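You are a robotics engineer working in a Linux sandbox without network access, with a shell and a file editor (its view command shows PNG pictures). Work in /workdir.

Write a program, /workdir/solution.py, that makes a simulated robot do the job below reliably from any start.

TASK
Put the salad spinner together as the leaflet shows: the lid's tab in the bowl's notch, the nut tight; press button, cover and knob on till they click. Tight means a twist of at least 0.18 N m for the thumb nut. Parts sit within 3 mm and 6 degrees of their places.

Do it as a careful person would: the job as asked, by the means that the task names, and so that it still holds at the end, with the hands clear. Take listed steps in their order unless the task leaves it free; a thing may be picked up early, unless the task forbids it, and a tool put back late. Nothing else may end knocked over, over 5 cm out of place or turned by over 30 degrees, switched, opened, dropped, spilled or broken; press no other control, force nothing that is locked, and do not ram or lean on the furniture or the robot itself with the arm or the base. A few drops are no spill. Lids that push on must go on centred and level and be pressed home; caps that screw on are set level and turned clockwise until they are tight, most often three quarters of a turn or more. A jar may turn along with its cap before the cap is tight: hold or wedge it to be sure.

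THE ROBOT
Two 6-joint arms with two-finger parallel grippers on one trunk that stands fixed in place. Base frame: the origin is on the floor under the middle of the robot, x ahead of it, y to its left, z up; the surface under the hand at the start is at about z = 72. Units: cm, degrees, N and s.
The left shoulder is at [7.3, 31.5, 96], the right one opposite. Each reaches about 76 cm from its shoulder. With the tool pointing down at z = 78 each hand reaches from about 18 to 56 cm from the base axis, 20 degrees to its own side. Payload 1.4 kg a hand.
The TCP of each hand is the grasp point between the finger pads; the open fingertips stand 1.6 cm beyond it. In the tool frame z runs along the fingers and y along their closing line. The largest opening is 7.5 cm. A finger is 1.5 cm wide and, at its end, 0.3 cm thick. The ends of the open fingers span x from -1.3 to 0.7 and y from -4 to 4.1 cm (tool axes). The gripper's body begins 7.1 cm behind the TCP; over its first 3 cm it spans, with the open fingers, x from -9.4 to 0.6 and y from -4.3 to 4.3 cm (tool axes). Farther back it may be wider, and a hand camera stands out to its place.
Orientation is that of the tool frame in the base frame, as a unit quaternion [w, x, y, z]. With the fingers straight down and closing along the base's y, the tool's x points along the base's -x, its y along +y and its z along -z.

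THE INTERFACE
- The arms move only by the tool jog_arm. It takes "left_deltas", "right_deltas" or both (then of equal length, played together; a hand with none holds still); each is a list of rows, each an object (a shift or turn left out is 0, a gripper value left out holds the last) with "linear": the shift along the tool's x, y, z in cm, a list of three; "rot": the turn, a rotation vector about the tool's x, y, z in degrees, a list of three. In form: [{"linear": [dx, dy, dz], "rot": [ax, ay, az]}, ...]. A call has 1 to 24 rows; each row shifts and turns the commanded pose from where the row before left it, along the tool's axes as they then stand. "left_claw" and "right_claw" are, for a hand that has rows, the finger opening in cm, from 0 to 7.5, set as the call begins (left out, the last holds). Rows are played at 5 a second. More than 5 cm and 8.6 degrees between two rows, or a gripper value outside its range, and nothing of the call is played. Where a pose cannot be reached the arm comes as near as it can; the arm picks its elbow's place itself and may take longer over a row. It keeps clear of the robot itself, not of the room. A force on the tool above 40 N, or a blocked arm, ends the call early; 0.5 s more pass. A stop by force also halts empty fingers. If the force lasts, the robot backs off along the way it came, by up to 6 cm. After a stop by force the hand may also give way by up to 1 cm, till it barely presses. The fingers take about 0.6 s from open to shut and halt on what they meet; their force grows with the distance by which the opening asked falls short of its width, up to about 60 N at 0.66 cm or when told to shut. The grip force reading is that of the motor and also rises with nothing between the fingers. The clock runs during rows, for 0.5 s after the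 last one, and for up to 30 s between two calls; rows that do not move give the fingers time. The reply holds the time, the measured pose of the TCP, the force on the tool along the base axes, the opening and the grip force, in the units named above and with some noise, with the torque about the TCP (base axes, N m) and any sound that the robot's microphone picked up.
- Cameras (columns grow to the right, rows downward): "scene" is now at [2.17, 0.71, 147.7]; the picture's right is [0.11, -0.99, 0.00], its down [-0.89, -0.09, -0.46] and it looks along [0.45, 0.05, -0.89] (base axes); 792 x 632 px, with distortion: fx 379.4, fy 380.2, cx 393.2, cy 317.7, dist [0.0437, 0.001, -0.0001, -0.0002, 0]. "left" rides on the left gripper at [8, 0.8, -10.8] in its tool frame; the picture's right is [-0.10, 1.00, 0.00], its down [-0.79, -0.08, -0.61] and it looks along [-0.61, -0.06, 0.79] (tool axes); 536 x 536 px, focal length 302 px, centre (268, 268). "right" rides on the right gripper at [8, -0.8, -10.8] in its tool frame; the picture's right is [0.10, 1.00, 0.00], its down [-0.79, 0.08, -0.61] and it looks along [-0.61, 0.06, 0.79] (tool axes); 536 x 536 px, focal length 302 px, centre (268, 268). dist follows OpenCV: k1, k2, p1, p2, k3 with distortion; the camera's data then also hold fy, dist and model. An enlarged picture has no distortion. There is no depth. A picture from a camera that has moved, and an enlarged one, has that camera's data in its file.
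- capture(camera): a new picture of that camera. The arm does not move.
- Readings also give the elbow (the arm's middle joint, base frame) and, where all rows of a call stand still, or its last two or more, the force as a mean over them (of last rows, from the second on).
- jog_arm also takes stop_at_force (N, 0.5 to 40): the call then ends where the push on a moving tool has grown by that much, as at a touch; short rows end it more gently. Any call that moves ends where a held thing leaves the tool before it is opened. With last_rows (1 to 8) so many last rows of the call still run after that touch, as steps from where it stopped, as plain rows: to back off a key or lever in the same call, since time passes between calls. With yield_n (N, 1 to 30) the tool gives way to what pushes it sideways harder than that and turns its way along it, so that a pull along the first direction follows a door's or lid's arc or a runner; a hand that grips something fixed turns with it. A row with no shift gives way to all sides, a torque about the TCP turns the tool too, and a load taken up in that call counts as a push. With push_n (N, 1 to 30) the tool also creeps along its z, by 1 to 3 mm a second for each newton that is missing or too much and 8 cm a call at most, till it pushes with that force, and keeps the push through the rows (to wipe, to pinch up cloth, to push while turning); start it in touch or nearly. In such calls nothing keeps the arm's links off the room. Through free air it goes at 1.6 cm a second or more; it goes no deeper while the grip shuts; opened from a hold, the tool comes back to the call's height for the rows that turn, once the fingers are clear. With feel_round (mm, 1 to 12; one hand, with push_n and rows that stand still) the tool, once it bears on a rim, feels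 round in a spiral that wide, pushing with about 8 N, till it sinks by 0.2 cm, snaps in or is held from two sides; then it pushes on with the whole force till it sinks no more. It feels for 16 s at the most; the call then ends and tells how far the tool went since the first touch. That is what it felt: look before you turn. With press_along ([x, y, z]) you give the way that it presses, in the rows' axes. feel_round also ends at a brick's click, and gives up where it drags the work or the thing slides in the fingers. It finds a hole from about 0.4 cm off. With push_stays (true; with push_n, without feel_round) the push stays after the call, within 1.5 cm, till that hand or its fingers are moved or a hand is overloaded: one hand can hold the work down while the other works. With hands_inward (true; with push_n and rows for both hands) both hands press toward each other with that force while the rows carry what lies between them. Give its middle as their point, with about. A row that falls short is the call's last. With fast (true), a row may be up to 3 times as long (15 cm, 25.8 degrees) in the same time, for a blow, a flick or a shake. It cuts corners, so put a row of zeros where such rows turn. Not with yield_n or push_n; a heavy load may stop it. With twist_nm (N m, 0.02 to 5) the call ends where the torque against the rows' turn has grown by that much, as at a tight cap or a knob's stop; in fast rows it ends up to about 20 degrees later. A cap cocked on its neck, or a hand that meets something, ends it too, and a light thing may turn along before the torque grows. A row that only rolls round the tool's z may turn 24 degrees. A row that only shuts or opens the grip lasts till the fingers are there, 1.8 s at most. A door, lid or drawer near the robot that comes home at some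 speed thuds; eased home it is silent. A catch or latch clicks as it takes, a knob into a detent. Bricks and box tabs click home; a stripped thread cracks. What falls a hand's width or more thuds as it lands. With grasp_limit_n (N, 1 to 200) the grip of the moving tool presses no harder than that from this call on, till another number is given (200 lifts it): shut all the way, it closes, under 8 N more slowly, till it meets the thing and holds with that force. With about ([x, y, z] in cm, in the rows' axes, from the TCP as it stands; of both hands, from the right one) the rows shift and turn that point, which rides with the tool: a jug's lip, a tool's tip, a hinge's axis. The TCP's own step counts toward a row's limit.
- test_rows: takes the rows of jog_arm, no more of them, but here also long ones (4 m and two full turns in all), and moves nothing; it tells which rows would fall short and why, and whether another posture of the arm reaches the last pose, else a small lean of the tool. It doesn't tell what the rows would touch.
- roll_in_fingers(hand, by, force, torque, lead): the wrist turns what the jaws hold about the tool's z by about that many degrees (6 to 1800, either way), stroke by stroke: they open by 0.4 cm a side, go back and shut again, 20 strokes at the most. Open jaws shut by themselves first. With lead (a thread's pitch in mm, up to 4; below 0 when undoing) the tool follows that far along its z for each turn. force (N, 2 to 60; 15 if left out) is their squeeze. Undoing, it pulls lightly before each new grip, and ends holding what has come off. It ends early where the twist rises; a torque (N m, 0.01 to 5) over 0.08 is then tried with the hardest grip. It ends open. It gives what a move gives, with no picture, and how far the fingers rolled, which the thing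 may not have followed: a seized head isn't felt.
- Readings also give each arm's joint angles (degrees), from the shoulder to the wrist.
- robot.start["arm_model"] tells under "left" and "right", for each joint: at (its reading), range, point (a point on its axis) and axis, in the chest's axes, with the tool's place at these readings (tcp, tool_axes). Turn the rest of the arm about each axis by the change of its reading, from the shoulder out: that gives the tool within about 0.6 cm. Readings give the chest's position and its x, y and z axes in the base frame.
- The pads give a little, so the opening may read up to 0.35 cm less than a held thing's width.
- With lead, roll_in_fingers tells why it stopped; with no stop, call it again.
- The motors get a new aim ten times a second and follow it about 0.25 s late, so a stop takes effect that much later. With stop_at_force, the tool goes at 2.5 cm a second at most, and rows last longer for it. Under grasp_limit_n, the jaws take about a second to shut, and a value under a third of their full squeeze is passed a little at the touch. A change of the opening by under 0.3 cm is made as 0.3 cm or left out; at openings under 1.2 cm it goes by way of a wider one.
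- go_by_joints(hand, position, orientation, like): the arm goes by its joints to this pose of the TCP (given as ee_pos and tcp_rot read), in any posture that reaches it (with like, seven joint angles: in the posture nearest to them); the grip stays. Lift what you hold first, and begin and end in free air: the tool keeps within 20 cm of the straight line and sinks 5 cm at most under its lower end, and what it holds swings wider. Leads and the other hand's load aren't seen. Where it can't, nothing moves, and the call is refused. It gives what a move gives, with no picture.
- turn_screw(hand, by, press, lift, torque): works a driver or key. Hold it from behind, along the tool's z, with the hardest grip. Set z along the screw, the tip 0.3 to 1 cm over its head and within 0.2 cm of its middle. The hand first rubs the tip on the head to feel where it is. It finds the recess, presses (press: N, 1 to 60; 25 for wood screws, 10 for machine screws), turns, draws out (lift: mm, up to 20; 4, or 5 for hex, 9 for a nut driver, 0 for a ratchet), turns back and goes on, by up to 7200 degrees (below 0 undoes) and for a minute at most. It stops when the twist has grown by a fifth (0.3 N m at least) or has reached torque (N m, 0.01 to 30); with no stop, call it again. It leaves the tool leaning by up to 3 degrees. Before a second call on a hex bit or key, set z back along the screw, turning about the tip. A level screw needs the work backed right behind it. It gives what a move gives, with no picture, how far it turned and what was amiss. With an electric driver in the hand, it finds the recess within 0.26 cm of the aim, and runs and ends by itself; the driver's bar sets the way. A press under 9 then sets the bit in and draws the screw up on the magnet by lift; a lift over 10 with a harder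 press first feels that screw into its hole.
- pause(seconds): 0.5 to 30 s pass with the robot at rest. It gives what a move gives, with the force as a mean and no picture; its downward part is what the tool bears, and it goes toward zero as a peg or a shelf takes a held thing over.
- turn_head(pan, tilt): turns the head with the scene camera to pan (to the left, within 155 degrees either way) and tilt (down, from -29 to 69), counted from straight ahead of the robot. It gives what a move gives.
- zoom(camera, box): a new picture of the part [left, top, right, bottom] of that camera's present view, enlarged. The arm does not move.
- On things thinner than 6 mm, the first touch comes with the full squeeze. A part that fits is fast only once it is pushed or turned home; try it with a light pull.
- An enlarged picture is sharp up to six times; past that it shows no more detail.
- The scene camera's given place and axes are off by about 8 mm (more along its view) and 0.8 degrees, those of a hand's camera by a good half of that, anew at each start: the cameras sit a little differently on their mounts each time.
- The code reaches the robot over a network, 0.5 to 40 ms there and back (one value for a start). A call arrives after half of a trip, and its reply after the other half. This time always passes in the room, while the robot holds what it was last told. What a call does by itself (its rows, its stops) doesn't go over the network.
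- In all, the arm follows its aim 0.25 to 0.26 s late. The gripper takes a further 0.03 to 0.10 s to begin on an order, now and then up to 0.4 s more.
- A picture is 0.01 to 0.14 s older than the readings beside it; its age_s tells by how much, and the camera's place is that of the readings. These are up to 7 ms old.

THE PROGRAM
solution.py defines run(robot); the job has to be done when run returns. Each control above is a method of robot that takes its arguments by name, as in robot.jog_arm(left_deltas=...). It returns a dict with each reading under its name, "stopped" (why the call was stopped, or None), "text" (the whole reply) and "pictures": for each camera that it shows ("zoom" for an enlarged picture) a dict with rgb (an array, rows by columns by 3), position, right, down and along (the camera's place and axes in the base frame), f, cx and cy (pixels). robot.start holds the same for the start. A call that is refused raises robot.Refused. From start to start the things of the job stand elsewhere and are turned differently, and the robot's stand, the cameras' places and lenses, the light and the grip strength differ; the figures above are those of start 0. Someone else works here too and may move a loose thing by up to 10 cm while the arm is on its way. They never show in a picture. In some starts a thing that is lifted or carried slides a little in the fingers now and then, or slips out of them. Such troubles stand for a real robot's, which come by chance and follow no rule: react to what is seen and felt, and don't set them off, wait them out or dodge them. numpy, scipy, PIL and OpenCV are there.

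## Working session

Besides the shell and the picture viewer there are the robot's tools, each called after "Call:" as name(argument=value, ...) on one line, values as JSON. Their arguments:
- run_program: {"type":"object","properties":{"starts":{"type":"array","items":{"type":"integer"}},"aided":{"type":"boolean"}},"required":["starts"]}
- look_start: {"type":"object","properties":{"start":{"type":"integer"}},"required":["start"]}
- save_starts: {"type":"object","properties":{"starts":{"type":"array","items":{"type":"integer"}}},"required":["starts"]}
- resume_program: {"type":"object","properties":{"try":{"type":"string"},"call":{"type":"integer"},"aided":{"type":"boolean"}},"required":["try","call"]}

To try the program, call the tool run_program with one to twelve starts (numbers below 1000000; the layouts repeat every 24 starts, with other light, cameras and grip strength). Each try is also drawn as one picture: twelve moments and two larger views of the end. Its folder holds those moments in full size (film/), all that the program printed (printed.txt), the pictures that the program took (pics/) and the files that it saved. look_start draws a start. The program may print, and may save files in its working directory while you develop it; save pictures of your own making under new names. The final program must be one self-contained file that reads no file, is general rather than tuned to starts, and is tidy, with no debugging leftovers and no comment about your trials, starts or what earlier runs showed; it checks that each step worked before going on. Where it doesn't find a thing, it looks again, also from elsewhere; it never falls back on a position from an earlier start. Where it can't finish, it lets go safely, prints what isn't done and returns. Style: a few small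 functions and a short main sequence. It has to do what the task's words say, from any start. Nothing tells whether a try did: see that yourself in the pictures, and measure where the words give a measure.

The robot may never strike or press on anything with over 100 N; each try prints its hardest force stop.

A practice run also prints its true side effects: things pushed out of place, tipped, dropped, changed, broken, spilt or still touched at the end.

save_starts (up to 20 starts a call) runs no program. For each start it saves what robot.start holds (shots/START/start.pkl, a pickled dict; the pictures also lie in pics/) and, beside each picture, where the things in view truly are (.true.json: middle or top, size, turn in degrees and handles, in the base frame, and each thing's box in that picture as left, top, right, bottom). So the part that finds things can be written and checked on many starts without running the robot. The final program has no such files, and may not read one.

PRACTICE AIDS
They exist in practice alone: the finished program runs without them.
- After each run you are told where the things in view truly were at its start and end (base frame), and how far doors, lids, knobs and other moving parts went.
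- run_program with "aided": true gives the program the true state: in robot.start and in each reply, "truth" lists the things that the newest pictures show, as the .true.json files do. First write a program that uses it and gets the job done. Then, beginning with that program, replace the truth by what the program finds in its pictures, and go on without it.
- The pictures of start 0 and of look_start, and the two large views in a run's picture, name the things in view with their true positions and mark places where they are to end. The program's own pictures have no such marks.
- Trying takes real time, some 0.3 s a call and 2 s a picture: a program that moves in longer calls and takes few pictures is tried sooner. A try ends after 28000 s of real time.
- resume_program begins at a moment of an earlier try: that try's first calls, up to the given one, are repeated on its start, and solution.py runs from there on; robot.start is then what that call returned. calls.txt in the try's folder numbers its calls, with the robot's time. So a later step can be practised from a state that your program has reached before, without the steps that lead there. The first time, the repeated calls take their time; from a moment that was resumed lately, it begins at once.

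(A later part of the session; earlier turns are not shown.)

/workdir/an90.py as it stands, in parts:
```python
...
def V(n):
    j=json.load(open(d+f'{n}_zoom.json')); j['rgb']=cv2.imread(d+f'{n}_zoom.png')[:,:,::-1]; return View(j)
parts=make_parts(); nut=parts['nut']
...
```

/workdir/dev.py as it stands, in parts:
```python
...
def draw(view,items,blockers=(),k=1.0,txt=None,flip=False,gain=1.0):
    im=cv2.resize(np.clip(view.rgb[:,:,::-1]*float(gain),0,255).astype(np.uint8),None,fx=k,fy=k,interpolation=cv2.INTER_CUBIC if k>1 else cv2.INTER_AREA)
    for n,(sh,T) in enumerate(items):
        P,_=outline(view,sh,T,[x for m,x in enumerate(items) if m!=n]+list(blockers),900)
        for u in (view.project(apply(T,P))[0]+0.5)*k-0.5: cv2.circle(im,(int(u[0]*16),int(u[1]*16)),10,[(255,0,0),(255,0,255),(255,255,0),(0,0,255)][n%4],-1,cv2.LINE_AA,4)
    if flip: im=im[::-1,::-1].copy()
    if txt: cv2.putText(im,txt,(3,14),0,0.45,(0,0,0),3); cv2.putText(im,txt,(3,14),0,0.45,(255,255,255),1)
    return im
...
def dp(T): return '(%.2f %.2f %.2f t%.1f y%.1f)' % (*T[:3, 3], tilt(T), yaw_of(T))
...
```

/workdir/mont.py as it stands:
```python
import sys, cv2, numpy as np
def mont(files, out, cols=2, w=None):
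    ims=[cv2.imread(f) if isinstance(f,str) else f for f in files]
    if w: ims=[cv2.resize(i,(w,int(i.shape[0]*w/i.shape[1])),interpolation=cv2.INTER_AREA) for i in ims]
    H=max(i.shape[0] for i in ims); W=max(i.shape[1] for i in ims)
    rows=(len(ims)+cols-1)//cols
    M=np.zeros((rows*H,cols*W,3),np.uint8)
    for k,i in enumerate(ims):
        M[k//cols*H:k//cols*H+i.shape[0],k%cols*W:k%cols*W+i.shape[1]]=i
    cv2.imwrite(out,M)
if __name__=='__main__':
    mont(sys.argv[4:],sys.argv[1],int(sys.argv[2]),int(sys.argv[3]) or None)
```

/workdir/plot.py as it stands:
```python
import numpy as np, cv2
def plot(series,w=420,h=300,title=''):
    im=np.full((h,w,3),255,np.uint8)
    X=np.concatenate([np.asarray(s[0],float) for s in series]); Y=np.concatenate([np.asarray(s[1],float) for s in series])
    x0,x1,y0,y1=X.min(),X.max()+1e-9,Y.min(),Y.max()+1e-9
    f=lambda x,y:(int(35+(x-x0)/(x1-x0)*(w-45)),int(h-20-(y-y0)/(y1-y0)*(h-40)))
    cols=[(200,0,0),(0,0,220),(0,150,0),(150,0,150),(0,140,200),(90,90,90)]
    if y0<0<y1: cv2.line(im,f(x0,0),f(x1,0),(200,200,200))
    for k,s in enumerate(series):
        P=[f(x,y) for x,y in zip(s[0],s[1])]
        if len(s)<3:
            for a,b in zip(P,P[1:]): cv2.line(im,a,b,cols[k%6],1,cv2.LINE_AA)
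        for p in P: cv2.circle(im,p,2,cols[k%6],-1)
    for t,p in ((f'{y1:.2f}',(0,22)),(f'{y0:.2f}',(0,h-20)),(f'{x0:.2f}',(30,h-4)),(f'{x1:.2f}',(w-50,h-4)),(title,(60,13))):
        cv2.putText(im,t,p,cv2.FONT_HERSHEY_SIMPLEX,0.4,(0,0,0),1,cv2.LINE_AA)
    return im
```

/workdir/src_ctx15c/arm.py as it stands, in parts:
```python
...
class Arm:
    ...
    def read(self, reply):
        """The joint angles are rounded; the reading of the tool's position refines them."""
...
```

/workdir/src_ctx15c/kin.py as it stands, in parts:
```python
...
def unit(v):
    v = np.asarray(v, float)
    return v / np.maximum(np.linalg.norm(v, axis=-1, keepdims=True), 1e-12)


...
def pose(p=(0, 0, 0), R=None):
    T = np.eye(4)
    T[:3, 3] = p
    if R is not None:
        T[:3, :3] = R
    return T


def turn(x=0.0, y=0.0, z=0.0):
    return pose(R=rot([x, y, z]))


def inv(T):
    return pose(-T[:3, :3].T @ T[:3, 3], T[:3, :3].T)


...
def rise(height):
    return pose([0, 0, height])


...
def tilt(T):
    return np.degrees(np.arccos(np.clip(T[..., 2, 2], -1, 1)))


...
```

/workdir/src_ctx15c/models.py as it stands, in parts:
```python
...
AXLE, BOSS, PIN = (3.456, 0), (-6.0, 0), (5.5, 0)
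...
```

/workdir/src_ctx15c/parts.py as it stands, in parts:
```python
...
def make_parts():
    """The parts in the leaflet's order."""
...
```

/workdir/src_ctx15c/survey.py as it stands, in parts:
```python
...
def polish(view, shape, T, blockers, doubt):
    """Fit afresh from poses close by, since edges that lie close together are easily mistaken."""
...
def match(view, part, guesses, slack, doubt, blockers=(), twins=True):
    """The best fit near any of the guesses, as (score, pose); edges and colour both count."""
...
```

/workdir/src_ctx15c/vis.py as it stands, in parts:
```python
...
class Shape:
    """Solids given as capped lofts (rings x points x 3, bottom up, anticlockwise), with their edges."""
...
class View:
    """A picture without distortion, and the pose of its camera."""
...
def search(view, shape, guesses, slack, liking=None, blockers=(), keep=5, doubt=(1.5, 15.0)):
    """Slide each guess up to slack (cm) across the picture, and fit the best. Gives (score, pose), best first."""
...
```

View /workdir/v/a.png

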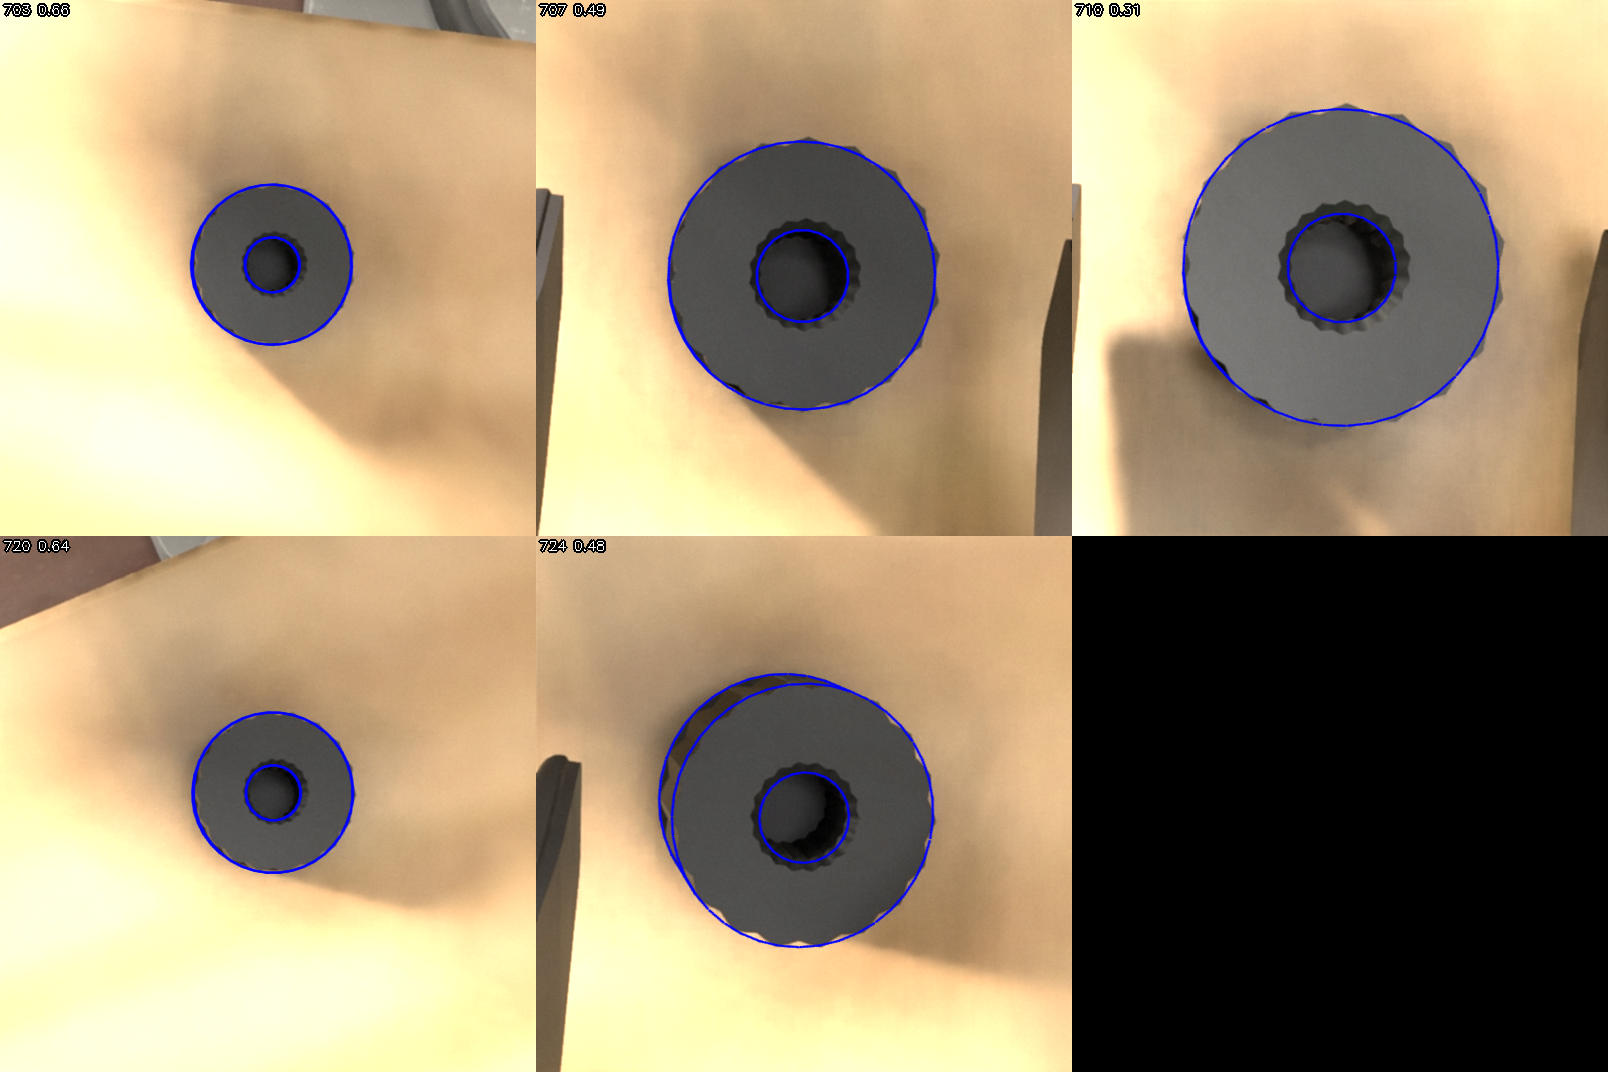

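```bash
cd /workdir && cat > an91.py <<'E'
from an90 import *
lid=parts['lid']; sh=lid.shape
for k in ('button','cover'): sh=Shape(*sh.lofts,*[p+parts[k].seat for p in parts[k].shape.lofts])
L=pose((54.7+0.2,-12.1,72+10.29))@turn(z=-89)
crank=parts['crank']; hub=L@pose((*AXLE,3.45))
ims=[]
for n in (650,653,655,657,662,667,673):
    v=V(n)
    best=max([ (s,T) for a in (0,-5,5) for s,T in search(v,sh,[L@turn(z=a)],4,None,[],doubt=(2,5))],key=first)
    C=best[1]@pose((*AXLE,3.45))@rise(0.3)@turn(y=8)
    s,T=polish(v,sh,best[1],[(crank.shape,C)],(0.5,2))
    sc,C=match(v,crank,[T@pose((*AXLE,3.45))@rise(0.67*k)@turn(y=17*k) for k in (0,.5,1)],0.5,(0.2,5))
    seat=T@pose(nut.seat)
    sn,N=match(v,nut,[seat@rise(h) for h in (0,0.5,1.0)],1.0,(1.0,8))
    s2,T2=polish(v,sh,T,[(crank.shape,C),(nut.shape,N)],(0.5,2))
    seat=T2@pose(nut.seat)
    print(n,'lid %.2f %.2f'%(s,s2),dp(T2),'crank %.2f'%sc,dp(inv(T2@pose((*AXLE,3.45)))@C),'nut %.2f'%sn,(N-seat)[:3,3],'tilt %.1f'%tilt(inv(seat)@N),'ray',unit(N[:3,3]-v.eye),'depth %.2f'%np.linalg.norm(N[:3,3]-v.eye), 'in cam', dp(inv(v.camera)@N))
    ims.append(draw(v,[(sh,T2),(nut.shape,N),(crank.shape,C)],gain=1.3,txt=f'{n}'))
mont(ims[1:],'v/a.png',3)
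E
python an91.py; grep -h -A40 "take nut\|nut" runs/076_start217/log.txt | head -90 | cut -c1-190
```

```text
650 lid 0.73 0.75 (55.07 -11.79 82.65 t1.5 y-86.9) crank 0.79 (-0.14 -0.01 0.30 t8.2 y-0.7) nut 0.86 [ 0.08 -0.07  2.07] tilt 2.2 ray [ 0.76  0.3  -0.58] depth 14.96 in cam (0.24 -1.74 14.86 t122.4 y163.1)
653 lid 0.60 0.71 (54.94 -11.70 82.51 t1.2 y-87.7) crank 0.74 (-0.06 0.01 0.27 t8.9 y0.5) nut 0.73 [-0.08 -0.09  0.45] tilt 0.7 ray [ 0.73  0.29 -0.62] depth 14.69 in cam (0.23 -1.72 14.59 t122.7 y168.3)
655 lid 0.61 0.74 (55.09 -11.75 82.69 t1.6 y-87.8) crank 0.78 (-0.07 -0.01 0.31 t8.7 y0.3) nut 0.71 [0.31 0.17 0.58] tilt 1.6 ray [ 0.75  0.28 -0.6 ] depth 14.68 in cam (0.23 -1.72 14.58 t122.7 y168.6)
657 lid 0.61 0.73 (54.99 -11.83 82.67 t1.5 y-87.6) crank 0.77 (-0.06 -0.02 0.32 t8.7 y0.3) nut 0.72 [-0.03  0.03  0.89] tilt 1.1 ray [ 0.74  0.29 -0.61] depth 14.66 in cam (0.23 -1.72 14.56 t122.6 y168.1)
662 lid 0.60 0.69 (54.99 -11.77 82.45 t1.4 y-87.7) crank 0.70 (-0.06 0.00 0.29 t8.3 y-0.0) nut 0.74 [-0.17 -0.04  0.2 ] tilt 0.6 ray [ 0.73  0.28 -0.62] depth 14.71 in cam (0.23 -1.71 14.61 t123.0 y163.6)
667 lid 0.60 0.68 (54.96 -11.76 82.46 t1.3 y-87.7) crank 0.71 (-0.06 0.02 0.27 t8.7 y0.4) nut 0.73 [-0.13 -0.03  0.17] tilt 0.6 ray [ 0.73  0.28 -0.62] depth 14.69 in cam (0.23 -1.71 14.59 t122.9 y163.7)
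673 lid 0.70 0.73 (55.12 -11.81 82.68 t1.5 y-87.7) crank 0.88 (-0.06 0.01 0.30 t8.7 y0.0) nut 0.21 [-0.63  0.04 -0.98] tilt 9.8 ray [ 0.64  0.25 -0.73] depth 16.84 in cam (0.54 -5.02 16.07 t118.7 y-179.8)
  32    9   find nut [ 35.7 -41.1  73.2] 0.94 (35.89 -41.41 71.95 t0.4 y1.3)
  33    9   track bowl 0.80 [-0.01  0.    0.    0.    0.    0.  ]
  33    9   mark (54.41 1.13 72.00 t0.0 y-90.6)
  36   40   lens 0.84 [-0.51  0.85 -0.36  0.06 -0.08 -0.04]
  37   40   bowl 0.73 (55.61 2.58 71.22 t3.1 y-90.5)
  37   40    learn left error [-1.2  -1.45  0.78  0.22  3.06] offsets [-0.45 -0.55 -0.7   3.93 -1.42 -0.1   1.63 -1.42  0.65]
  40   43   lens 0.87 [ 0.   -0.   -0.   -0.   -0.08 -0.03]
  41   43   bowl 0.71 (54.37 1.94 72.88 t3.1 y-92.3)
  41   43    learn left error [ 0.07 -0.85 -0.92 -1.66 -2.46] offsets [-0.88 -0.38 -0.16  1.73 -0.34  3.51  0.69 -1.37  0.2 ]
  44   46   lens 0.88 [-0.    0.    0.    0.03 -0.08  0.  ]
  45   46   bowl 0.62 (54.16 0.76 71.81 t1.4 y-88.3)
  45   46    learn left error [ 0.26  0.38 -0.23  0.13 -2.52] offsets [-0.54 -0.34  0.54  0.2  -1.06  0.42  0.13 -1.23  0.3 ]
  49   54   track bowl 0.80 [-0.    0.    0.   -0.    0.01  0.  ]
  49   54   mark (54.41 1.13 72.00 t0.0 y-90.7)
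  50   54   track bowl 0.80 [ 0. -0.  0. -0.  0.  0.]
  50   54   mark (54.41 1.13 72.00 t0.0 y-90.8)
  53   64   lens 0.83 [ 0.05  0.4   0.11  0.03  0.03 -0.12]
  54   64   bowl 0.71 (54.92 2.84 72.04 t1.5 y-91.8)
  54   64    learn right error [-0.51 -1.71 -0.04 -1.16 -0.97] offsets [-0.05 -0.1   0.11 -0.17 -1.48  0.19 -1.17 -0.84 -0.08]
  57   67   lens 0.87 [-0.01 -0.    0.01  0.01  0.02 -0.08]
  58   67   bowl 0.71 (54.11 1.55 72.03 t1.0 y-88.7)
  58   67    learn right error [ 0.3  -0.42 -0.05 -0.76 -0.57] offsets [-0.27 -0.04  0.18 -0.15 -1.3   2.58 -1.06 -0.98 -0.05]
  61   70   lens 0.86 [ 0.   -0.   -0.    0.    0.02 -0.05]
  62   70   bowl 0.78 (54.25 1.44 71.90 t0.1 y-90.9)
  62   70    learn right error [ 0.14 -0.32  0.09 -0.13  0.02] offsets [-0.46 -0.16  0.29 -0.13 -1.15  3.04 -1.   -1.02 -0.02]
  66   79   track bowl 0.80 [ 0.   -0.    0.   -0.    0.01  0.  ]
  66   79   mark (54.41 1.13 72.00 t0.0 y-90.8)
  66   79 == checkpoint survey real 220 cpu 37
  67   79   track bowl 0.80 [-0.  0.  0.  0.  0.  0.]
  67   79   mark (54.41 1.13 72.00 t0.0 y-90.9)
  68   79   refind basket 0.92 (54.20 -21.68 72.82 t0.0 y-1.1)
  68   79   plan basket right home cost 0.07 q [  2.16  36.34  12.42 -83.74  -0.46  -5.35] [ 24.99  56.97 -25.85 -66.03   3.82   0.72] grip [-0.66 -8.22  7.74]
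  72   90   sight basket 0.89 (54.20 -21.60 72.59 t0.5 y0.2) [ 0.    0.08 -0.23 -0.46  0.   -0.  ]
  76   95   sight basket 0.80 (54.10 -21.83 72.54 t0.6 y-0.4) [-0.1  -0.23 -0.05 -0.09  0.15 -0.  ]
  79   98   sight basket 0.72 (54.18 -21.91 72.60 t0.5 y-2.7) [ 0.07 -0.08  0.06  0.07 -0.04  0.  ]
  80   99   at grip [-0.04  0.02 -0.02  0.5  -0.84  0.22]
  82  102   gripped 0.55 want 0.46 [-0.29 -0.07 -0.2  -0.03 -0.17  0.4 ]
  84  104 == checkpoint held basket real 255 cpu 42
  87  109   watch basket 0.89 (54.32 0.04 82.57 t6.2 y28.6) [ 0.15 -0.7  -0.45 -6.11 -0.22 -0.39]
  91  112   watch basket 0.89 (54.48 1.29 82.61 t4.1 y28.6) [-0.06  0.17  0.01  0.16 -0.07  0.01]
  91  112   align [-0.    0.12  0.37  0.22 -0.08 -0.53]
--
 677  711   refind nut 0.95 (35.88 -41.40 71.97 t0.6 y-1.3)
 677  711   swivel False 0 0 (54.45 1.06 82.29 t0.0 y-90.6)
 677  711   plan nut right home cost 0.06 q [ -18.05   24.41   59.57 -119.35    2.08   -1.03] [ 30.4   46.99 -27.25 -54.74   1.64  -2.39] grip [-0.64  0.17  1.74]
 681  721   sight nut 0.76 (35.52 -41.17 72.58 t0.8 y-0.0) [-0.17 -0.01  0.16 -0.26  0.47 -0.01]
 685  726   sight nut 0.77 (35.42 -41.16 72.67 t1.1 y-0.7) [-0.1   0.02  0.09 -0.14  0.31 -0.  ]
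 688  728   sight nut 0.74 (35.48 -41.20 72.75 t0.7 y-1.6) [ 0.06 -0.05  0.08  0.25 -0.26  0.  ]
 690  730   at grip [-0.04  0.01 -0.06 -0.28 -0.29  0.26]
 692  733   gripped 2.48 want 2.60 [-0.06  0.06 -0.06 -0.25 -0.28  0.15]
 695  734   held 0.74 [ 0.   -0.04  0.01  0.33 -0.1   0.01] opening 2.48
 695  734 == checkpoint held nut real 909 cpu 137
 699  745   lid 0.79 [ 0.05  0.03 -0.1   0.19  0.1  -0.16]
 702  748   lid 0.70 [ 0.08 -0.13  0.12 -0.06 -0.2   0.01]
 702  748   held 0.76 [ 0.    0.   -0.01 -0.18  0.25 -0.  ] opening 2.48
 702  748   align [-0.01  0.14  0.42 -0.    0.01  0.05]
 704  749   lid 0.70 [-0.01 -0.   -0.02 -0.11 -0.08  0.06]
 704  749   held 0.80 [ 0.01  0.01 -0.01  0.09  0.04  0.  ] opening 2.48
 704  749   align [-0.02  0.03  0.09 -0.49  0.4   1.18]
 709  752   lid 0.72 [-0.03  0.02 -0.14  0.04  0.04 -0.  ]
 709  752   held 0.74 [ 0.    0.   -0.   -0.09 -0.09  0.  ] opening 2.48
 709  752   PECK nut 0.40 to [ 0.16  0.02  0.14 -0.75  0.12  1.5 ]
 714  756   lid 0.64 [-0.03  0.08  0.12  0.    0.    0.07]
 714  756   held 0.75 [ 0.    0.01  0.01  0.3   0.28 -0.  ] opening 2.48
 714  756   down [ 0.19  0.02 -0.06 -0.02  0.2   1.3 ]
 714  756 == checkpoint down nut real 932 cpu 140
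 719  760   lid 0.73 [ 0.13  0.08  0.51  0.4  -0.41  0.05]
 719  760   INSPECT nut 0.83 (54.67 -2.26 87.31 t0.3 y46.4) [0.22 0.09 0.33] yaw -0.39
 722  769 == checkpoint nut real 942 cpu 141
 723  769   track lid 0.86 [-0.01  0.01  0.    0.01 -0.01  0.3 ]
 723  769   crank 0.89 (54.43 -2.39 86.15 t12.3 y-86.4) [ 0.06  0.42 12.26]
 728  783   lid 0.79 [ 0.09 -0.34  0.03 -0.35 -0.2  -0.89]
 735  789   touched [-0.22  0.13 -0.51  0.18 -0.69  1.82]
 736  790   hold 5 [0.0, -0.5, 6.7] [-0.13  0.13 -0.42  0.07 -0.89  1.86]
 737  790   hold 10 [-2.0, -0.5, 11.1] [ 0.14  0.2  -0.25  0.33 -1.47  2.  ]
 738  791   hold 15 [0.0, -0.2, 16.8] [ 0.2   0.19 -0.08  0.26 -1.56  1.96]
 743  800   lid 0.75 [ 0.05 -0.05 -0.1  -0.23  0.27 -0.69]
 744  800   lid 0.62 [-0.03 -0.01  0.1  -0.05 -0.09  0.08]
 744  800   nut 0.75 [ 0.2   0.16 -0.12] height 0.63
 749  806   nut 0.75 [-0.13 -0.22 -0.  ] height 0.63
 753  810      at 28 [-0.16 -0.01 -0.12] shim [-0.07  0.11 -0.02]
 762  827   nut 0.71 [-0.    0.02 -0.04] height 0.59
 763  828      at 27 [ 0.04 -0.04 -0.08] shim [-0.07  0.09 -0.02]
 772  845   nut 0.73 [-0.02  0.02  0.01] height 0.60
 773  846      at 27 [ 0.11  0.05 -0.01] shim [-0.05  0.07 -0.02]
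 782  863   nut 0.77 [-0.03 -0.06 -0.03] height 0.56
 783  864      at 27 [ 0.09 -0.05 -0.04] shim [-0.03  0.14 -0.02]
 792  881   nut 0.75 [-0.07  0.04 -0.02] height 0.54
 794  882      at 28 [ 0.12 -0.03 -0.09] shim [ 0.05  0.1  -0.02]
 803  900   nut 0.73 [-0.03  0.   -0.03] height 0.51
```

View /workdir/v/a.png

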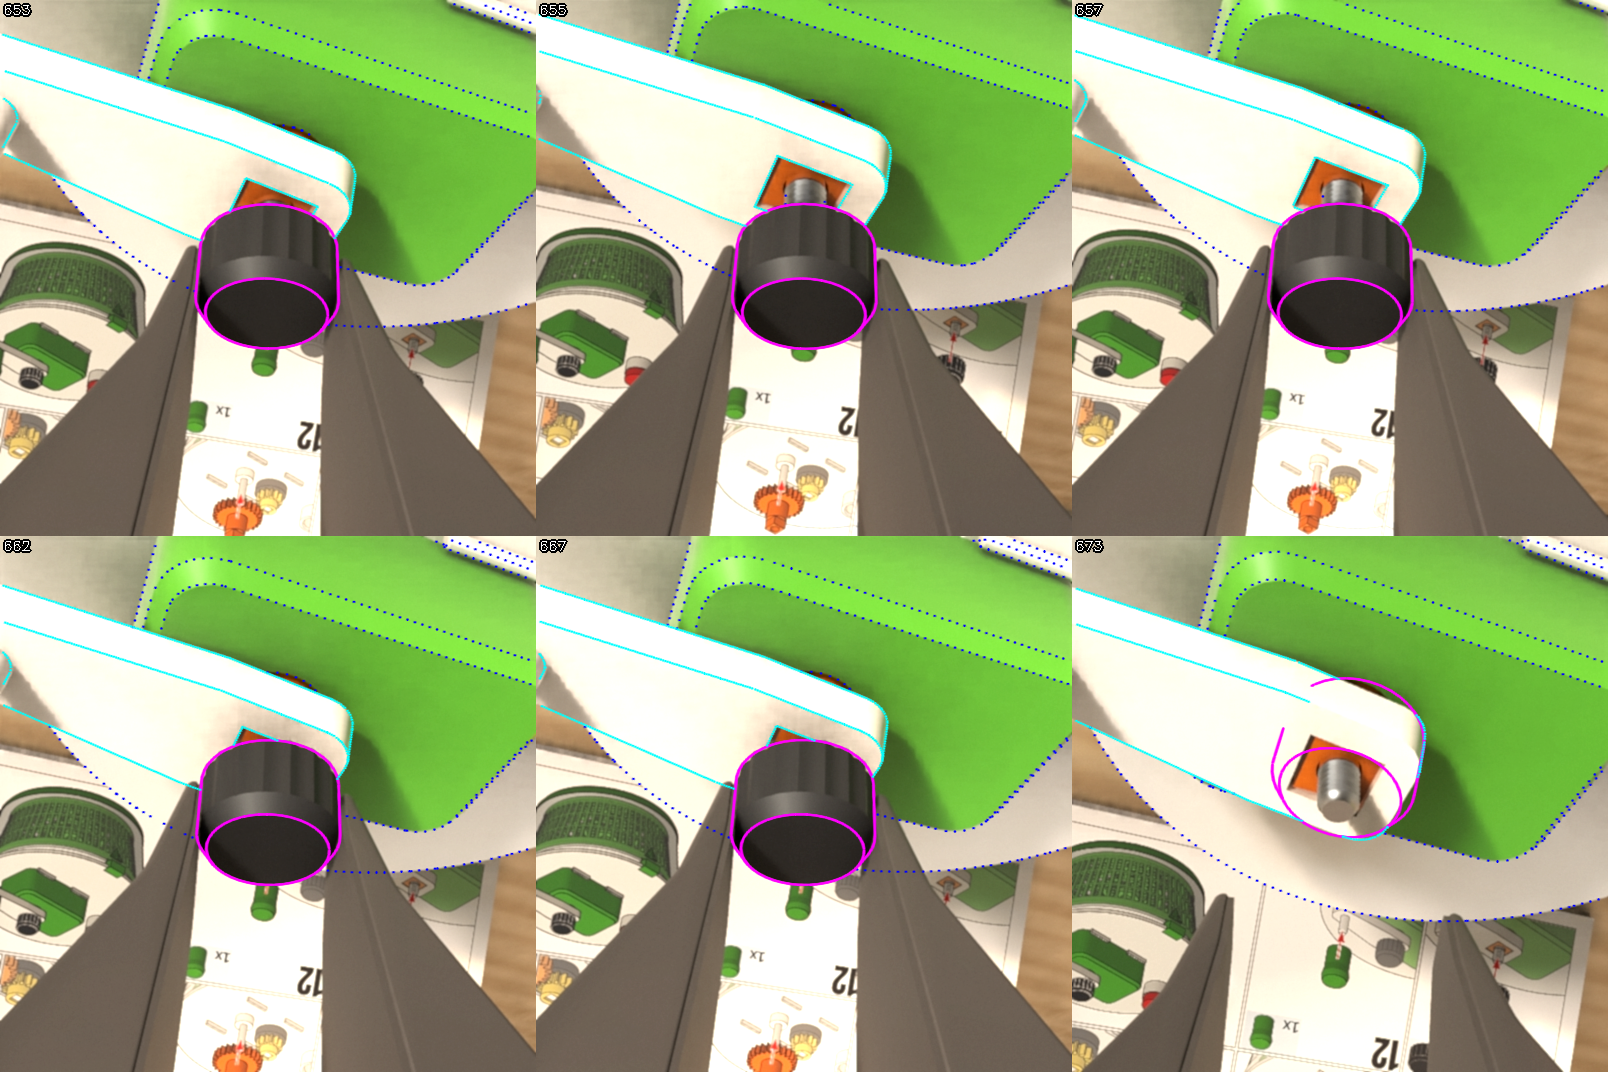

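```bash
cd /workdir && grep -c "" /dev/null; for f in runs/0{52,54,58,60,61,62,63,64,70,72,73,76,77}_start*/printed.txt; do grep -H "The nut" $f | sort | uniq -c; done; python - <<'E'
import glob,re,numpy as np
np.set_printoptions(precision=2,suppress=True,linewidth=200)
rows=[]
for f in sorted(glob.glob('/workdir/runs/0[67]*_start*/log.txt')):
    L=open(f).read().splitlines()
    pe=[]
    for i,l in enumerate(L):
        m=re.search(r'PECK nut \S+ to \[(.*)\]',l)
        if m: pe.append(np.array(m[1].split(),float))
        if 'checkpoint down nut' in l:
            d=np.array(re.search(r'down \[(.*)\]',L[i-1])[1].split(),float)
            ins=next((x for x in L[i:i+8] if 'INSPECT' in x),'')
            m=re.search(r'INSPECT nut (\S+) .*\[(.*)\]',ins)
            rows.append((f.split('/')[-2],len(pe),pe[-1][:3],d[:3],m[1] if m else '', m[2] if m else '')); pe=[]
D=np.array([r[3] for r in rows]); print(len(rows),D.mean(0),D.std(0)); print(np.percentile(D,[0,5,25,50,75,95,100],axis=0))
P=np.array([r[2] for r in rows]); print(np.percentile(P,[0,5,25,50,75,95,100],axis=0))
print(np.bincount([r[1] for r in rows]))
for r in sorted(rows,key=lambda r:-r[3][2])[:14]: print(*r)
E
```

```text
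0
     10 runs/058_start116/printed.txt:The nut: the lid is out of sight. Trying again.
      1 runs/058_start43/printed.txt:The nut: the right arm stopped in row 14 (right hand): the held thing left the tool; the commanded pose is now the measured one. Trying again.
     10 runs/058_start68/printed.txt:The nut: the lid is out of sight. Trying again.
      1 runs/061_start149/printed.txt:The nut: it is not where it was. Trying again.
      1 runs/077_start230/printed.txt:The nut: it does not sit right. Trying again.
      9 runs/077_start230/printed.txt:The nut: it is not where it was. Trying again.
91 [ 0.14  0.01 -0.05] [0.03 0.02 0.03]
[[ 0.05 -0.03 -0.1 ]
 [ 0.1  -0.01 -0.09]
 [ 0.12  0.   -0.06]
 [ 0.14  0.01 -0.05]
 [ 0.16  0.02 -0.03]
 [ 0.19  0.04 -0.01]
 [ 0.21  0.05  0.02]]
[[-0.01 -0.11 -0.11]
 [ 0.01 -0.02 -0.08]
 [ 0.11  0.   -0.05]
 [ 0.13  0.01 -0.02]
 [ 0.14  0.02  0.01]
 [ 0.17  0.04  0.18]
 [ 0.23  0.06  0.23]]
[ 0 88  2  1]
061_start144 1 [ 0.04 -0.    0.03] [ 0.05 -0.    0.02] 0.86 0.1  0.   0.28
063_start180 1 [ 0.08 -0.    0.02] [0.09 0.   0.01] 0.84 0.19 0.06 0.2 
073_start201 1 [0.02 0.   0.04] [0.08 0.01 0.01] 0.86 0.12 0.   0.21
076_start225 1 [0.09 0.   0.01] [0.1  0.01 0.01] 0.83 0.17 0.05 0.12
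064_start183 1 [ 0.14  0.02 -0.02] [ 0.12  0.01 -0.  ] 0.87 0.22 0.12 0.16
060_start132 1 [ 0.09 -0.01 -0.01] [ 0.1   0.   -0.01] 0.83 0.17 0.06 0.41
060_start141 1 [ 0.1  -0.01  0.  ] [ 0.13 -0.01 -0.01] 0.85 0.24 0.08 0.24
063_start160 1 [ 0.1  0.  -0. ] [ 0.12  0.01 -0.01] 0.84 0.18 0.07 0.14
070_start192 1 [ 0.1   0.   -0.01] [ 0.1  -0.   -0.01] 0.84 0.17 0.05 0.31
072_start204 3 [-0.01  0.05  0.23] [ 0.11 -0.   -0.01] 0.83 0.18 0.06 0.33
073_start216 1 [ 0.11  0.   -0.  ] [ 0.13 -0.   -0.01] 0.86 0.14 0.03 0.31
076_start228 1 [ 0.11 -0.02 -0.02] [ 0.1  -0.01 -0.01] 0.80 0.12 0.01 0.21
063_start167 1 [ 0.13 -0.   -0.02] [ 0.13 -0.   -0.02] 0.83 0.23 0.08 0.27
063_start169 1 [ 0.12  0.   -0.02] [ 0.12 -0.   -0.02] 0.84 0.14 0.05 0.28
```

```bash
cd /workdir && sed -n 726,1050p solution.py
```

```text
# ---------------------------------------------------------------- cameras and arms

class Mishap(Exception):
    """A step went wrong and may be tried again."""


class Failure(Exception):
    """The job cannot go on."""


class Camera:
    def __init__(self, robot, name, picture):
        self.robot, self.name = robot, name
        self.f, self.centre = picture['f'], np.array([picture['cx'], picture['cy']])
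        self.size = np.array(picture['rgb'].shape[1::-1])

    def look(self, place, points, margin):
        """The view from this pose, enlarged on the points with a margin in cm."""
        points = np.reshape(apply(inv(place), points), (-1, 3))
        depth = np.maximum(points[:, 2:], 3)
        uv, pad = points[:, :2] / depth * self.f + self.centre, margin * self.f / depth
        low, high = np.clip((uv - pad).min(0), 0, self.size), np.clip((uv + pad).max(0), 0, self.size)
        half = self.size * np.clip(((high - low) / self.size).max(), 1 / 6, 0.99) / 2
        middle = np.clip((low + high) / 2, half, self.size - half)
        box = [int(round(v)) for v in np.r_[middle - half, middle + half]]
        return View(self.robot.zoom(camera=self.name, box=box)['pictures']['zoom'], place)


class Head:
    """The scene camera, turned to the table once and for all. Its frame, made level, is the world's."""

    def __init__(self, robot):
        robot.turn_head(pan=0, tilt=57)
        picture = robot.capture(camera='scene')['pictures']['scene']
        self.camera, self.pose = Camera(robot, 'scene', picture), camera_pose(picture)

    def look(self, points, margin):
        return self.camera.look(self.pose, points, margin)


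class Arm:
    """One arm. It learns how its joints' readings are off, and by how much friction leaves them behind their aims.

    offsets, shim: the lasting and the local correction of its readings; lens: its camera's pose in the tool frame;
    load, held: the part in its fingers, and that part's pose in the tool frame."""
    JERK = np.array([0.25, 0.15, 0.3, 0.15, 0.12, 0.12])
    DOUBT = np.diag(np.square([1.5, 1.0, 1.5, 3.0, 2.5, 2.0, 1.5, 1.5, 0.6]))
    STIFFNESS = np.array([80.0, 80.0, 80.0, 10.0, 10.0, 10.0])
    SUBSETS = [np.array([(k >> j) & 1 for j in range(6)], bool) for k in range(1, 64)]

    def __init__(self, robot, side):
        self.robot, self.side, self.name = robot, side, side + ' arm'
        self.camera = Camera(robot, side, robot.start['pictures'][side])
        self.offsets, self.doubt, self.shim, self.learnt = np.zeros(9), self.DOUBT, np.eye(4), np.zeros((2, 6))
        self.move, self.load, self.held, self.clarity, self.clicked = None, None, None, 0.0, False
        self.shut = self.parked = False
        self.read(robot.start)
        self.aim = self.pose
        self.lens = inv(self.pose) @ camera_pose(robot.start['pictures'][side])

    # ------------------------------------------------------------ where it is

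    def place(self, q):
        return self.shim @ pose(self.offsets[6:]) @ forward(self.side, q + self.offsets[:6])

    def joints(self, T):
        return inverse(self.side, pose(-self.offsets[6:]) @ inv(self.shim) @ T) - self.offsets[:6]

    def within(self, T, elbow):
        """The pose, drawn in toward the shoulder till the elbow is bent this far."""
        inward = unit(np.r_[[6, 30 * SIDE[self.side]] - T[:2, 3], 0])
        poses = np.array([pose(way * inward) @ T for way in np.arange(0, 20, 0.5)])
        return poses[np.argmax(self.joints(poses)[:, 2] >= elbow)]

    def radial(self):
        """Turns the arm's axes (outward, sideways, up) into those of the base."""
        return rot([0, 0, self.q[0]])

    def jacobian(self, point=(0, 0, 0), q=None):
        """Shift of a tool point, and turn, per degree of each joint, in the arm's axes."""
        q = self.q if q is None else q
        slopes = np.array([twist(self.place(q), self.place(q + 0.1 * e), point) * 10 for e in np.eye(6)])
        return (slopes.reshape(6, 2, 3) @ rot([0, 0, q[0]])).reshape(6, 6).T

    def error(self, target, point=(0, 0, 0)):
        """The way to the target for a tool point, in the arm's axes."""
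        return (twist(self.pose, target, point).reshape(2, 3) @ self.radial()).ravel()

    def read(self, reply):
        """The joint angles are rounded; the reading of the tool's position refines them."""
        a, s = reply[self.side + '_joint angles'], SIDE[self.side]
        q = np.array([-s * a[0], a[1], a[3] - 90, a[4] - 90, s * (a[5] - 90), s * a[6]])
        p = forward(self.side, q)[:3, 3]
        J = np.array([forward(self.side, q + 0.1 * e)[:3, 3] - p for e in np.eye(6)]).T * 10
        self.q = q + J.T @ np.linalg.solve(J @ J.T + 0.1 * np.eye(3), reply[self.side + '_ee_pos'] - p)
        self.pose = self.place(self.q)
        self.opening, self.torque = reply[self.side + '_grip_width'], reply[self.side + '_moment'][2]
        self.clicked |= 'snap' in reply.get('heard', '')

    def learn(self, seen, known):
        """Correct the offsets from a thing of known pose as the hand camera shows it, but for its turn."""
        relative = inv(self.pose) @ seen
        self.unpin()
        seen = self.pose @ relative
        J = np.c_[np.kron(np.eye(2), self.radial()) @ self.jacobian(relative[:3, 3]), np.eye(6)[:, :3]][:5]
        error = np.r_[known[:3, 3] - seen[:3, 3], np.degrees(np.cross(seen[:3, 2], known[:3, 2]))[:2]]
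        self.doubt = self.doubt + np.diag(np.square([0.15] * 6 + [0.05] * 3))
        gain = self.doubt @ J.T @ np.linalg.inv(J @ self.doubt @ J.T + np.diag(np.square([0.1, 0.1, 0.1, 0.2, 0.2])))
        self.offsets += gain @ error
        self.doubt -= gain @ J @ self.doubt
        self.pose = self.place(self.q)
        self.pin(self.pose @ relative, known @ turn(z=yaw_of(inv(known) @ self.pose @ relative)))

    def pin(self, seen, known):
        """Shift the arm's idea of its pose so that, hereabouts, what it sees agrees with what is known."""
        self.shim = known @ inv(seen) @ self.shim
        self.pose = self.place(self.q)

    def unpin(self):
        self.pin(self.shim, np.eye(4))

    def look(self, points, margin):
        return self.camera.look(self.pose @ self.lens, points, margin)

    def blocker(self, margin=0.08):
        return Hand(self.opening, margin), self.pose

    # ------------------------------------------------------------ orders to the motors

    def finish(self, reply):
        self.read(reply)
        self.parked = False
        if reply['stopped']:
            self.aim = forward(self.side, self.q)
            raise Mishap('the %s %s' % (self.name, reply['stopped']))

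    def send(self, q):
        """Aim the joints at these angles in one hop."""
        q, s = np.clip(q, LOW, HIGH), SIDE[self.side]
        T = forward(self.side, q)
        quaternion = np.roll(Rotation.from_matrix(T[:3, :3]).as_quat(), 1)
        posture = np.array([-s * q[0], q[1], 0, q[2] + 90, q[3] + 90, s * q[4] + 90, s * q[5]])
        try:
            reply = self.robot.go_by_joints(hand=self.side, position=T[:3, 3].tolist(),
                                            orientation=quaternion.tolist(), like=posture.tolist())
        except self.robot.Refused:
            return self.play([q])
        self.aim = T
        self.finish(reply)

    def play(self, aims, **stops):
        """Pass smoothly through the joint aims."""
        rows = []
        for q in aims:
            T = forward(self.side, q)
            step = inv(self.aim) @ T
            shift, spin = step[:3, 3], rotvec(step)
            n = int(max(np.linalg.norm(shift) / 4.5, np.linalg.norm(spin) / 8)) + 1
            for k in range(n):
                rows.append({'linear': (rot(-spin * k / n) @ shift / n).tolist(), 'rot': (spin / n).tolist()})
            self.aim = T
        for k in range(0, len(rows), 24):
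            self.finish(self.robot.jog_arm(**{self.side + '_deltas': rows[k:k + 24]}, **stops))

    def grip(self, opening, force=40):
        rows = [{'linear': [0, 0, 0]}] * (4 if opening else 7)
        orders = {self.side + '_deltas': rows, self.side + '_claw': float(min(opening, 7.5))}
        self.shut = not opening
        self.finish(self.robot.jog_arm(grasp_limit_n=force, **orders))

    # ------------------------------------------------------------ moving against friction

    def lags(self, q=None):
        """How far rising and falling joints stay behind their aims."""
        shoulder = max((self.q if q is None else q)[1], 0)
        return self.learnt + [[0.3, 0.55 + 0.02 * shoulder, 0.85, 1.1, 0.9, 0.8],
                              [-0.3, -0.95 - 0.027 * shoulder, -1.15, -1.15, -0.9, -0.8]]

    def lead(self, motion, q=None):
        """The lag to expect in joints that move by this much; a joint at rest is aimed at mid-play."""
        rising, falling = self.lags(q)
        return (rising + falling) / 2 + np.clip(motion / 0.03, -1, 1) * (rising - falling) / 2

    def note_lag(self, aim, motion, went):
        """Learn from where the joints came to rest: one that did not stir needs more."""
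        stuck = went * np.sign(motion) < 0.04
        for way, known, learnt in zip((1, -1), self.lags(), self.learnt):
            excess = aim - self.q - known
            change = np.where(stuck, way * np.clip(way * excess + 0.06, 0.06, 0.3), np.clip(0.5 * excess, -0.6, 0.6))
            learnt += change * (way * motion > 0.02)
        self.learnt = np.clip(self.learnt, -1.5, 1.5)

    def relax(self):
        self.send(self.q + self.lead(np.zeros(6)))

    def step(self, motion, free=True):
        """Move the joints by a little. Their lag is learnt only in free air."""
        before, aim = self.q, self.q + motion + self.lead(motion)
        self.send(aim)
        if free:
            self.note_lag(aim, motion, self.q - before)

    def nudge(self, target, tolerance, point=(0, 0, 0), free=True):
        """One step toward the target by the steadiest joints that will do. Gives whether any was worth while."""
        error, J = self.error(target, point) / tolerance, self.jacobian(point) / np.reshape(tolerance, (6, 1))
        choices = []
        for use in self.SUBSETS:
            motion = np.zeros(6)
            motion[use] = np.linalg.solve(J[:, use].T @ J[:, use] + 0.02 * np.eye(use.sum()), J[:, use].T @ error)
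            if not use[2] or self.q[2] + motion[2] > min(self.q[2], -58):
                choices.append((np.sum((J @ motion - error) ** 2) + np.sum((J * self.JERK * use) ** 2), motion))
        cost, motion = min(choices, key=first)
        if cost < error @ error - 0.3:
            self.step(motion, free)
        return cost < error @ error - 0.3

    def settle(self, target, tolerance, point=(0, 0, 0), tries=6):
        """Bring a tool point within the tolerance (arm's axes) of the target."""
        for _ in range(tries):
            if np.any(np.abs(self.error(target, point)) > tolerance):
                self.nudge(target, tolerance, point)

    def slide(self, target, point=(0, 0, 0), free=True):
        """To the target along a straight line, piece by piece."""
        start, way = self.pose, twist(self.pose, target, point)
        n = int(np.linalg.norm(way[:3]) / 1.5) + 1
        for k in range(1, n + 1):
            self.nudge(nudged(start, way * k / n, apply(start, point)), (0.1, 0.1, 0.2, 1.5, 1.5, 1.5), point, free)

    def touch_down(self, target):
        """Straight down toward the target, till something bears the load."""
        reach = 0.6
        while reach < 1.3 and self.pose[2, 3] > target[2, 3]:
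            height = self.pose[2, 3]
            self.nudge(rise(height - reach - target[2, 3]) @ target, (0.2, 0.2, 0.1, 2, 2, 2), free=False)
            reach = 0.6 if height - self.pose[2, 3] > 0.25 else reach + 0.4

    def lifted(self, q, point, height, outward=0.0):
        """The joint angles that raise a tool point by the shoulder and the wrist's pitch alone."""
        goal = apply(self.place(q), point) + rot([0, 0, q[0]]) @ [outward, 0, height]
        for _ in range(3):
            way = (goal - apply(self.place(q), point)) @ rot([0, 0, q[0]])
            q = q + np.eye(6)[:, [1, 3]] @ np.linalg.solve(self.jacobian(point, q)[np.ix_([0, 2], [1, 3])], way[[0, 2]])
        return q

    def peck(self, gap, depth, point):
        """Down by the shoulder alone, whose arc is sure. If held up past the gap, sweep outward."""
        start, aim = apply(self.pose, point)[2], self.q + self.lead(np.eye(6)[1])
        rising, falling = self.lags()
        aim[1] += 0.5 * gap
        for _ in range(7):
            aim[1] += 0.3
            self.send(aim)
            sunk = start - apply(self.pose, point)[2]
            if sunk > depth:
                break
            if sunk > gap - 0.15 and aim[1] - self.q[1] > rising[1] + 0.45:
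                aim[3] = min(aim[3], self.q[3] + falling[3]) - 0.25

    def loosen(self, spread):
        self.relax()
        self.grip(self.opening + spread)
        self.held = self.load = None

    def let_go(self, spread):
        """Open the fingers by this much and draw them off upward."""
        self.loosen(spread)
        self.slide(rise(2.5) @ self.pose, free=False)

    def bearing(self, q, force, point, motion=None):
        """The aim so far past these joint angles that a tool point bears down with the force."""
        torques = -self.jacobian(point, q)[2] * np.degrees(0.01) * force
        lead = self.lead(torques * [0, 1, 1, 1, 0, 0] if motion is None else motion, q)
        return q + lead + np.degrees(torques / self.STIFFNESS)

    def screw(self, path, torque, helper):
        """Follow the path, bearing down lightly: smoothly till the twist grows, then step by step up to the torque.

        A stop slackens both arms, so the helping one gets its aim anew. Gives whether the torque was reached."""
        aims = [self.bearing(q, 6, TIP, motion / 10) for q, motion in zip(path, np.gradient(path, axis=0))]
        self.send(aims[0])
        try:
            self.play(aims[1:], twist_nm=0.15)
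        except Mishap:
            helper.send(inverse(helper.side, helper.aim))
            for aim in aims[np.abs(path - self.q)[:, 5].argmin():]:
                self.send(aim)
                if self.torque > torque:
                    break
        return self.torque > torque

    def arc(self, centre):
        """The joint angles that take the leaning right hand clockwise about its fingertips, in small even steps."""
        path = self.joints(np.array([hand_pose(centre, a, 45) @ pose(-TIP) for a in np.arange(90, -12, -0.5)]))
        path = path[((path > STEADY + 10) & (path < HIGH - 10)).all(1)]
        if len(path) < 40:
            raise Mishap('it is out of reach')
        length = np.cumsum(np.abs(np.diff(path, axis=0, prepend=path[:1]) / [4, 4, 2.4, 4, 4, 4]).max(1))
        return path[np.unique(length.astype(int), return_index=True)[1]]

    def go(self, *targets):
        """Through the poses in turn, by joint steps of some 3 cm."""
        q, aims, motion = self.q, [], np.zeros(6)
        short = twist(self.place(np.clip(self.joints(targets[-1]), LOW, HIGH)), targets[-1])
        if np.linalg.norm(short[:3]) > 4 or np.linalg.norm(short[3:]) > 20:
            raise Mishap('the %s cannot reach there' % self.name)
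        for T in targets:
            goal = np.clip(self.joints(T), LOW, HIGH)
            way = twist(self.place(q), self.place(goal))
            length = max(np.linalg.norm(way[:3]), np.linalg.norm(way[3:]) / 2.2)
            if length > 0.05:
                n, motion = int(length / 3) + 2, goal - q
                shares = (1 - np.cos(np.arange(1, n + 1) * np.pi / n)) / 4 + np.arange(1, n + 1) / n / 2
                aims += [q + motion * share + self.lead(motion, q + motion * share) for share in shares]
                q = goal
        if aims:
            self.play(aims[:-1])
            self.send(aims[-1])
            self.learnt = self.learnt * 0.5
            motion = motion * (np.abs(motion) > 1.5)
            self.note_lag(aims[-1], motion, motion)


# ---------------------------------------------------------------- choosing how to take a part
```

```bash
cd /workdir && cat > an92.py <<'E'
from dev import *
import re
parts=make_parts(); nut=parts['nut']; crank=parts['crank']
sh=parts['lid'].shape
for k in ('button','cover'): sh=Shape(*sh.lofts,*[p+parts[k].seat for p in parts[k].shape.lofts])
ims=[]
for d in sorted(glob.glob('runs/076_start*')):
    L=open(d+'/log.txt').read().splitlines(); i=next(i for i,l in enumerate(L) if 'checkpoint down nut' in l); call=int(L[i].split()[1])
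    calls=[int(l.split()[0]) for l in open(d+'/calls.txt') if l.split()[-1]=='zoom']
    pics=sorted(glob.glob(d+'/pics/*_zoom.png'),key=lambda f:int(f.split('/')[-1].split('_')[0])); m=dict(zip(calls[::-1],pics[::-1]))
    c=max(k for k in calls if k<=call); j=json.load(open(m[c][:-3]+'json')); j['rgb']=cv2.imread(m[c])[:,:,::-1]; v=View(j)
    x,y,z,yaw=map(float,re.search(r'\((\S+) (\S+) (\S+) t\S+ y(\S+)\)',[l for l in L[:i] if 'swivel' in l][-1]).groups())
    L0=pose((x,y,z))@turn(z=yaw)
    best=max([ (s,T) for a in (0,-5,5) for s,T in search(v,sh,[L0@turn(z=a)],4,None,[],doubt=(2,5))],key=first)
    C=best[1]@pose((*AXLE,3.45))@rise(0.3)@turn(y=8)
    s,T=polish(v,sh,best[1],[(crank.shape,C)],(0.5,2))
    sc,C=match(v,crank,[T@pose((*AXLE,3.45))@turn(z=a)@rise(0.67*k)@turn(y=17*k) for k in (0,.5,1) for a in (-10,0,10)],0.5,(0.2,5))
    seat=T@pose(nut.seat)
    sn,N=match(v,nut,[seat@rise(h) for h in (0,0.5,1.0)],1.0,(1.0,8))
    s2,T2=polish(v,sh,T,[(crank.shape,C),(nut.shape,N)],(0.5,2))
    seat=T2@pose(nut.seat)
    print(d[-3:],'lid %.2f'%s2,'crank %.2f'%sc,dp(inv(T2@pose((*AXLE,3.45)))@C),'nut %.2f'%sn,(N-seat)[:3,3],'tilt %.1f'%tilt(inv(seat)@N),'depth %.2f'%np.linalg.norm(N[:3,3]-v.eye),'|',L[i-1][11:])
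    ims.append(draw(v,[(nut.shape,N)],gain=1.2,txt=d[-3:],k=0.7))
mont(ims,'v/a.png',4)
E
python an92.py
```

```text
217 lid 0.47 crank 0.33 (-0.51 0.03 0.00 t4.1 y-5.7) nut 0.36 [-0.31  0.41  0.35] tilt 0.6 depth 12.36 |  down [ 0.19  0.02 -0.06 -0.02  0.2   1.3 ]
218 lid 0.42 crank 0.37 (-0.02 -0.07 0.01 t2.4 y-6.2) nut 0.85 [-0.09  1.41  0.15] tilt 1.2 depth 14.47 |  down [ 0.14  0.   -0.05 -0.06 -0.04 -0.36]
219 lid 0.31 crank 0.23 (0.76 -0.73 0.47 t1.5 y11.6) nut 0.27 [-0.78  0.7  -0.55] tilt 4.2 depth 16.59 |  down [ 0.12  0.01 -0.03  0.14  0.27 -0.61]
220 lid 0.34 crank 0.24 (-0.09 -0.47 0.68 t1.9 y12.3) nut 0.30 [-1.05 -0.79 -0.38] tilt 2.8 depth 14.57 |  down [ 0.16  0.02 -0.1   0.12  0.09 -0.97]
221 lid 0.97 crank 0.67 (0.11 -0.07 0.42 t13.2 y-0.5) nut 0.82 [-0.01  0.12 -0.1 ] tilt 0.1 depth 13.95 |  down [ 0.13  0.02 -0.04  0.21  0.28 -0.59]
222 lid 0.29 crank 0.32 (0.49 0.20 0.58 t9.7 y2.6) nut 0.81 [ 0.4  -0.62  1.2 ] tilt 3.3 depth 14.13 |  down [ 0.14  0.   -0.05  0.02  0.21 -0.66]
223 lid 0.23 crank 0.22 (0.10 0.67 -0.26 t0.8 y5.8) nut 0.25 [-0.08  0.57  0.01] tilt 6.3 depth 15.29 |  down [ 0.16  0.02 -0.1  -0.25  0.24 -0.04]
224 lid 0.35 crank 0.23 (-0.43 0.05 -0.16 t1.7 y-0.2) nut 0.76 [-1.02  0.52 -0.15] tilt 1.6 depth 14.86 |  down [ 0.14  0.02 -0.08  0.01  0.15 -0.6 ]
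225 lid 0.31 crank 0.37 (-0.47 -0.31 -0.05 t10.5 y0.4) nut 0.53 [-0.53 -0.14 -0.27] tilt 0.8 depth 13.63 |  down [ 0.1   0.01  0.01 -0.12  0.26  0.24]
226 lid 0.29 crank 0.30 (-0.44 -0.36 1.24 t16.5 y1.9) nut 0.81 [-1.05  0.56  0.11] tilt 2.7 depth 15.11 |  down [ 0.12  0.01 -0.03 -0.01  0.17 -0.14]
227 lid 0.30 crank 0.23 (0.02 -0.11 0.70 t19.4 y-1.6) nut 0.78 [-1.11 -0.1   0.77] tilt 3.5 depth 14.36 |  down [ 0.13  0.03 -0.05 -0.04  0.48  0.17]
228 lid 0.39 crank 0.35 (0.05 -0.67 0.26 t8.4 y-5.8) nut 0.52 [-0.96  0.96  0.81] tilt 3.3 depth 16.61 |  down [ 0.1  -0.01 -0.01  0.12  0.14  0.23]
```

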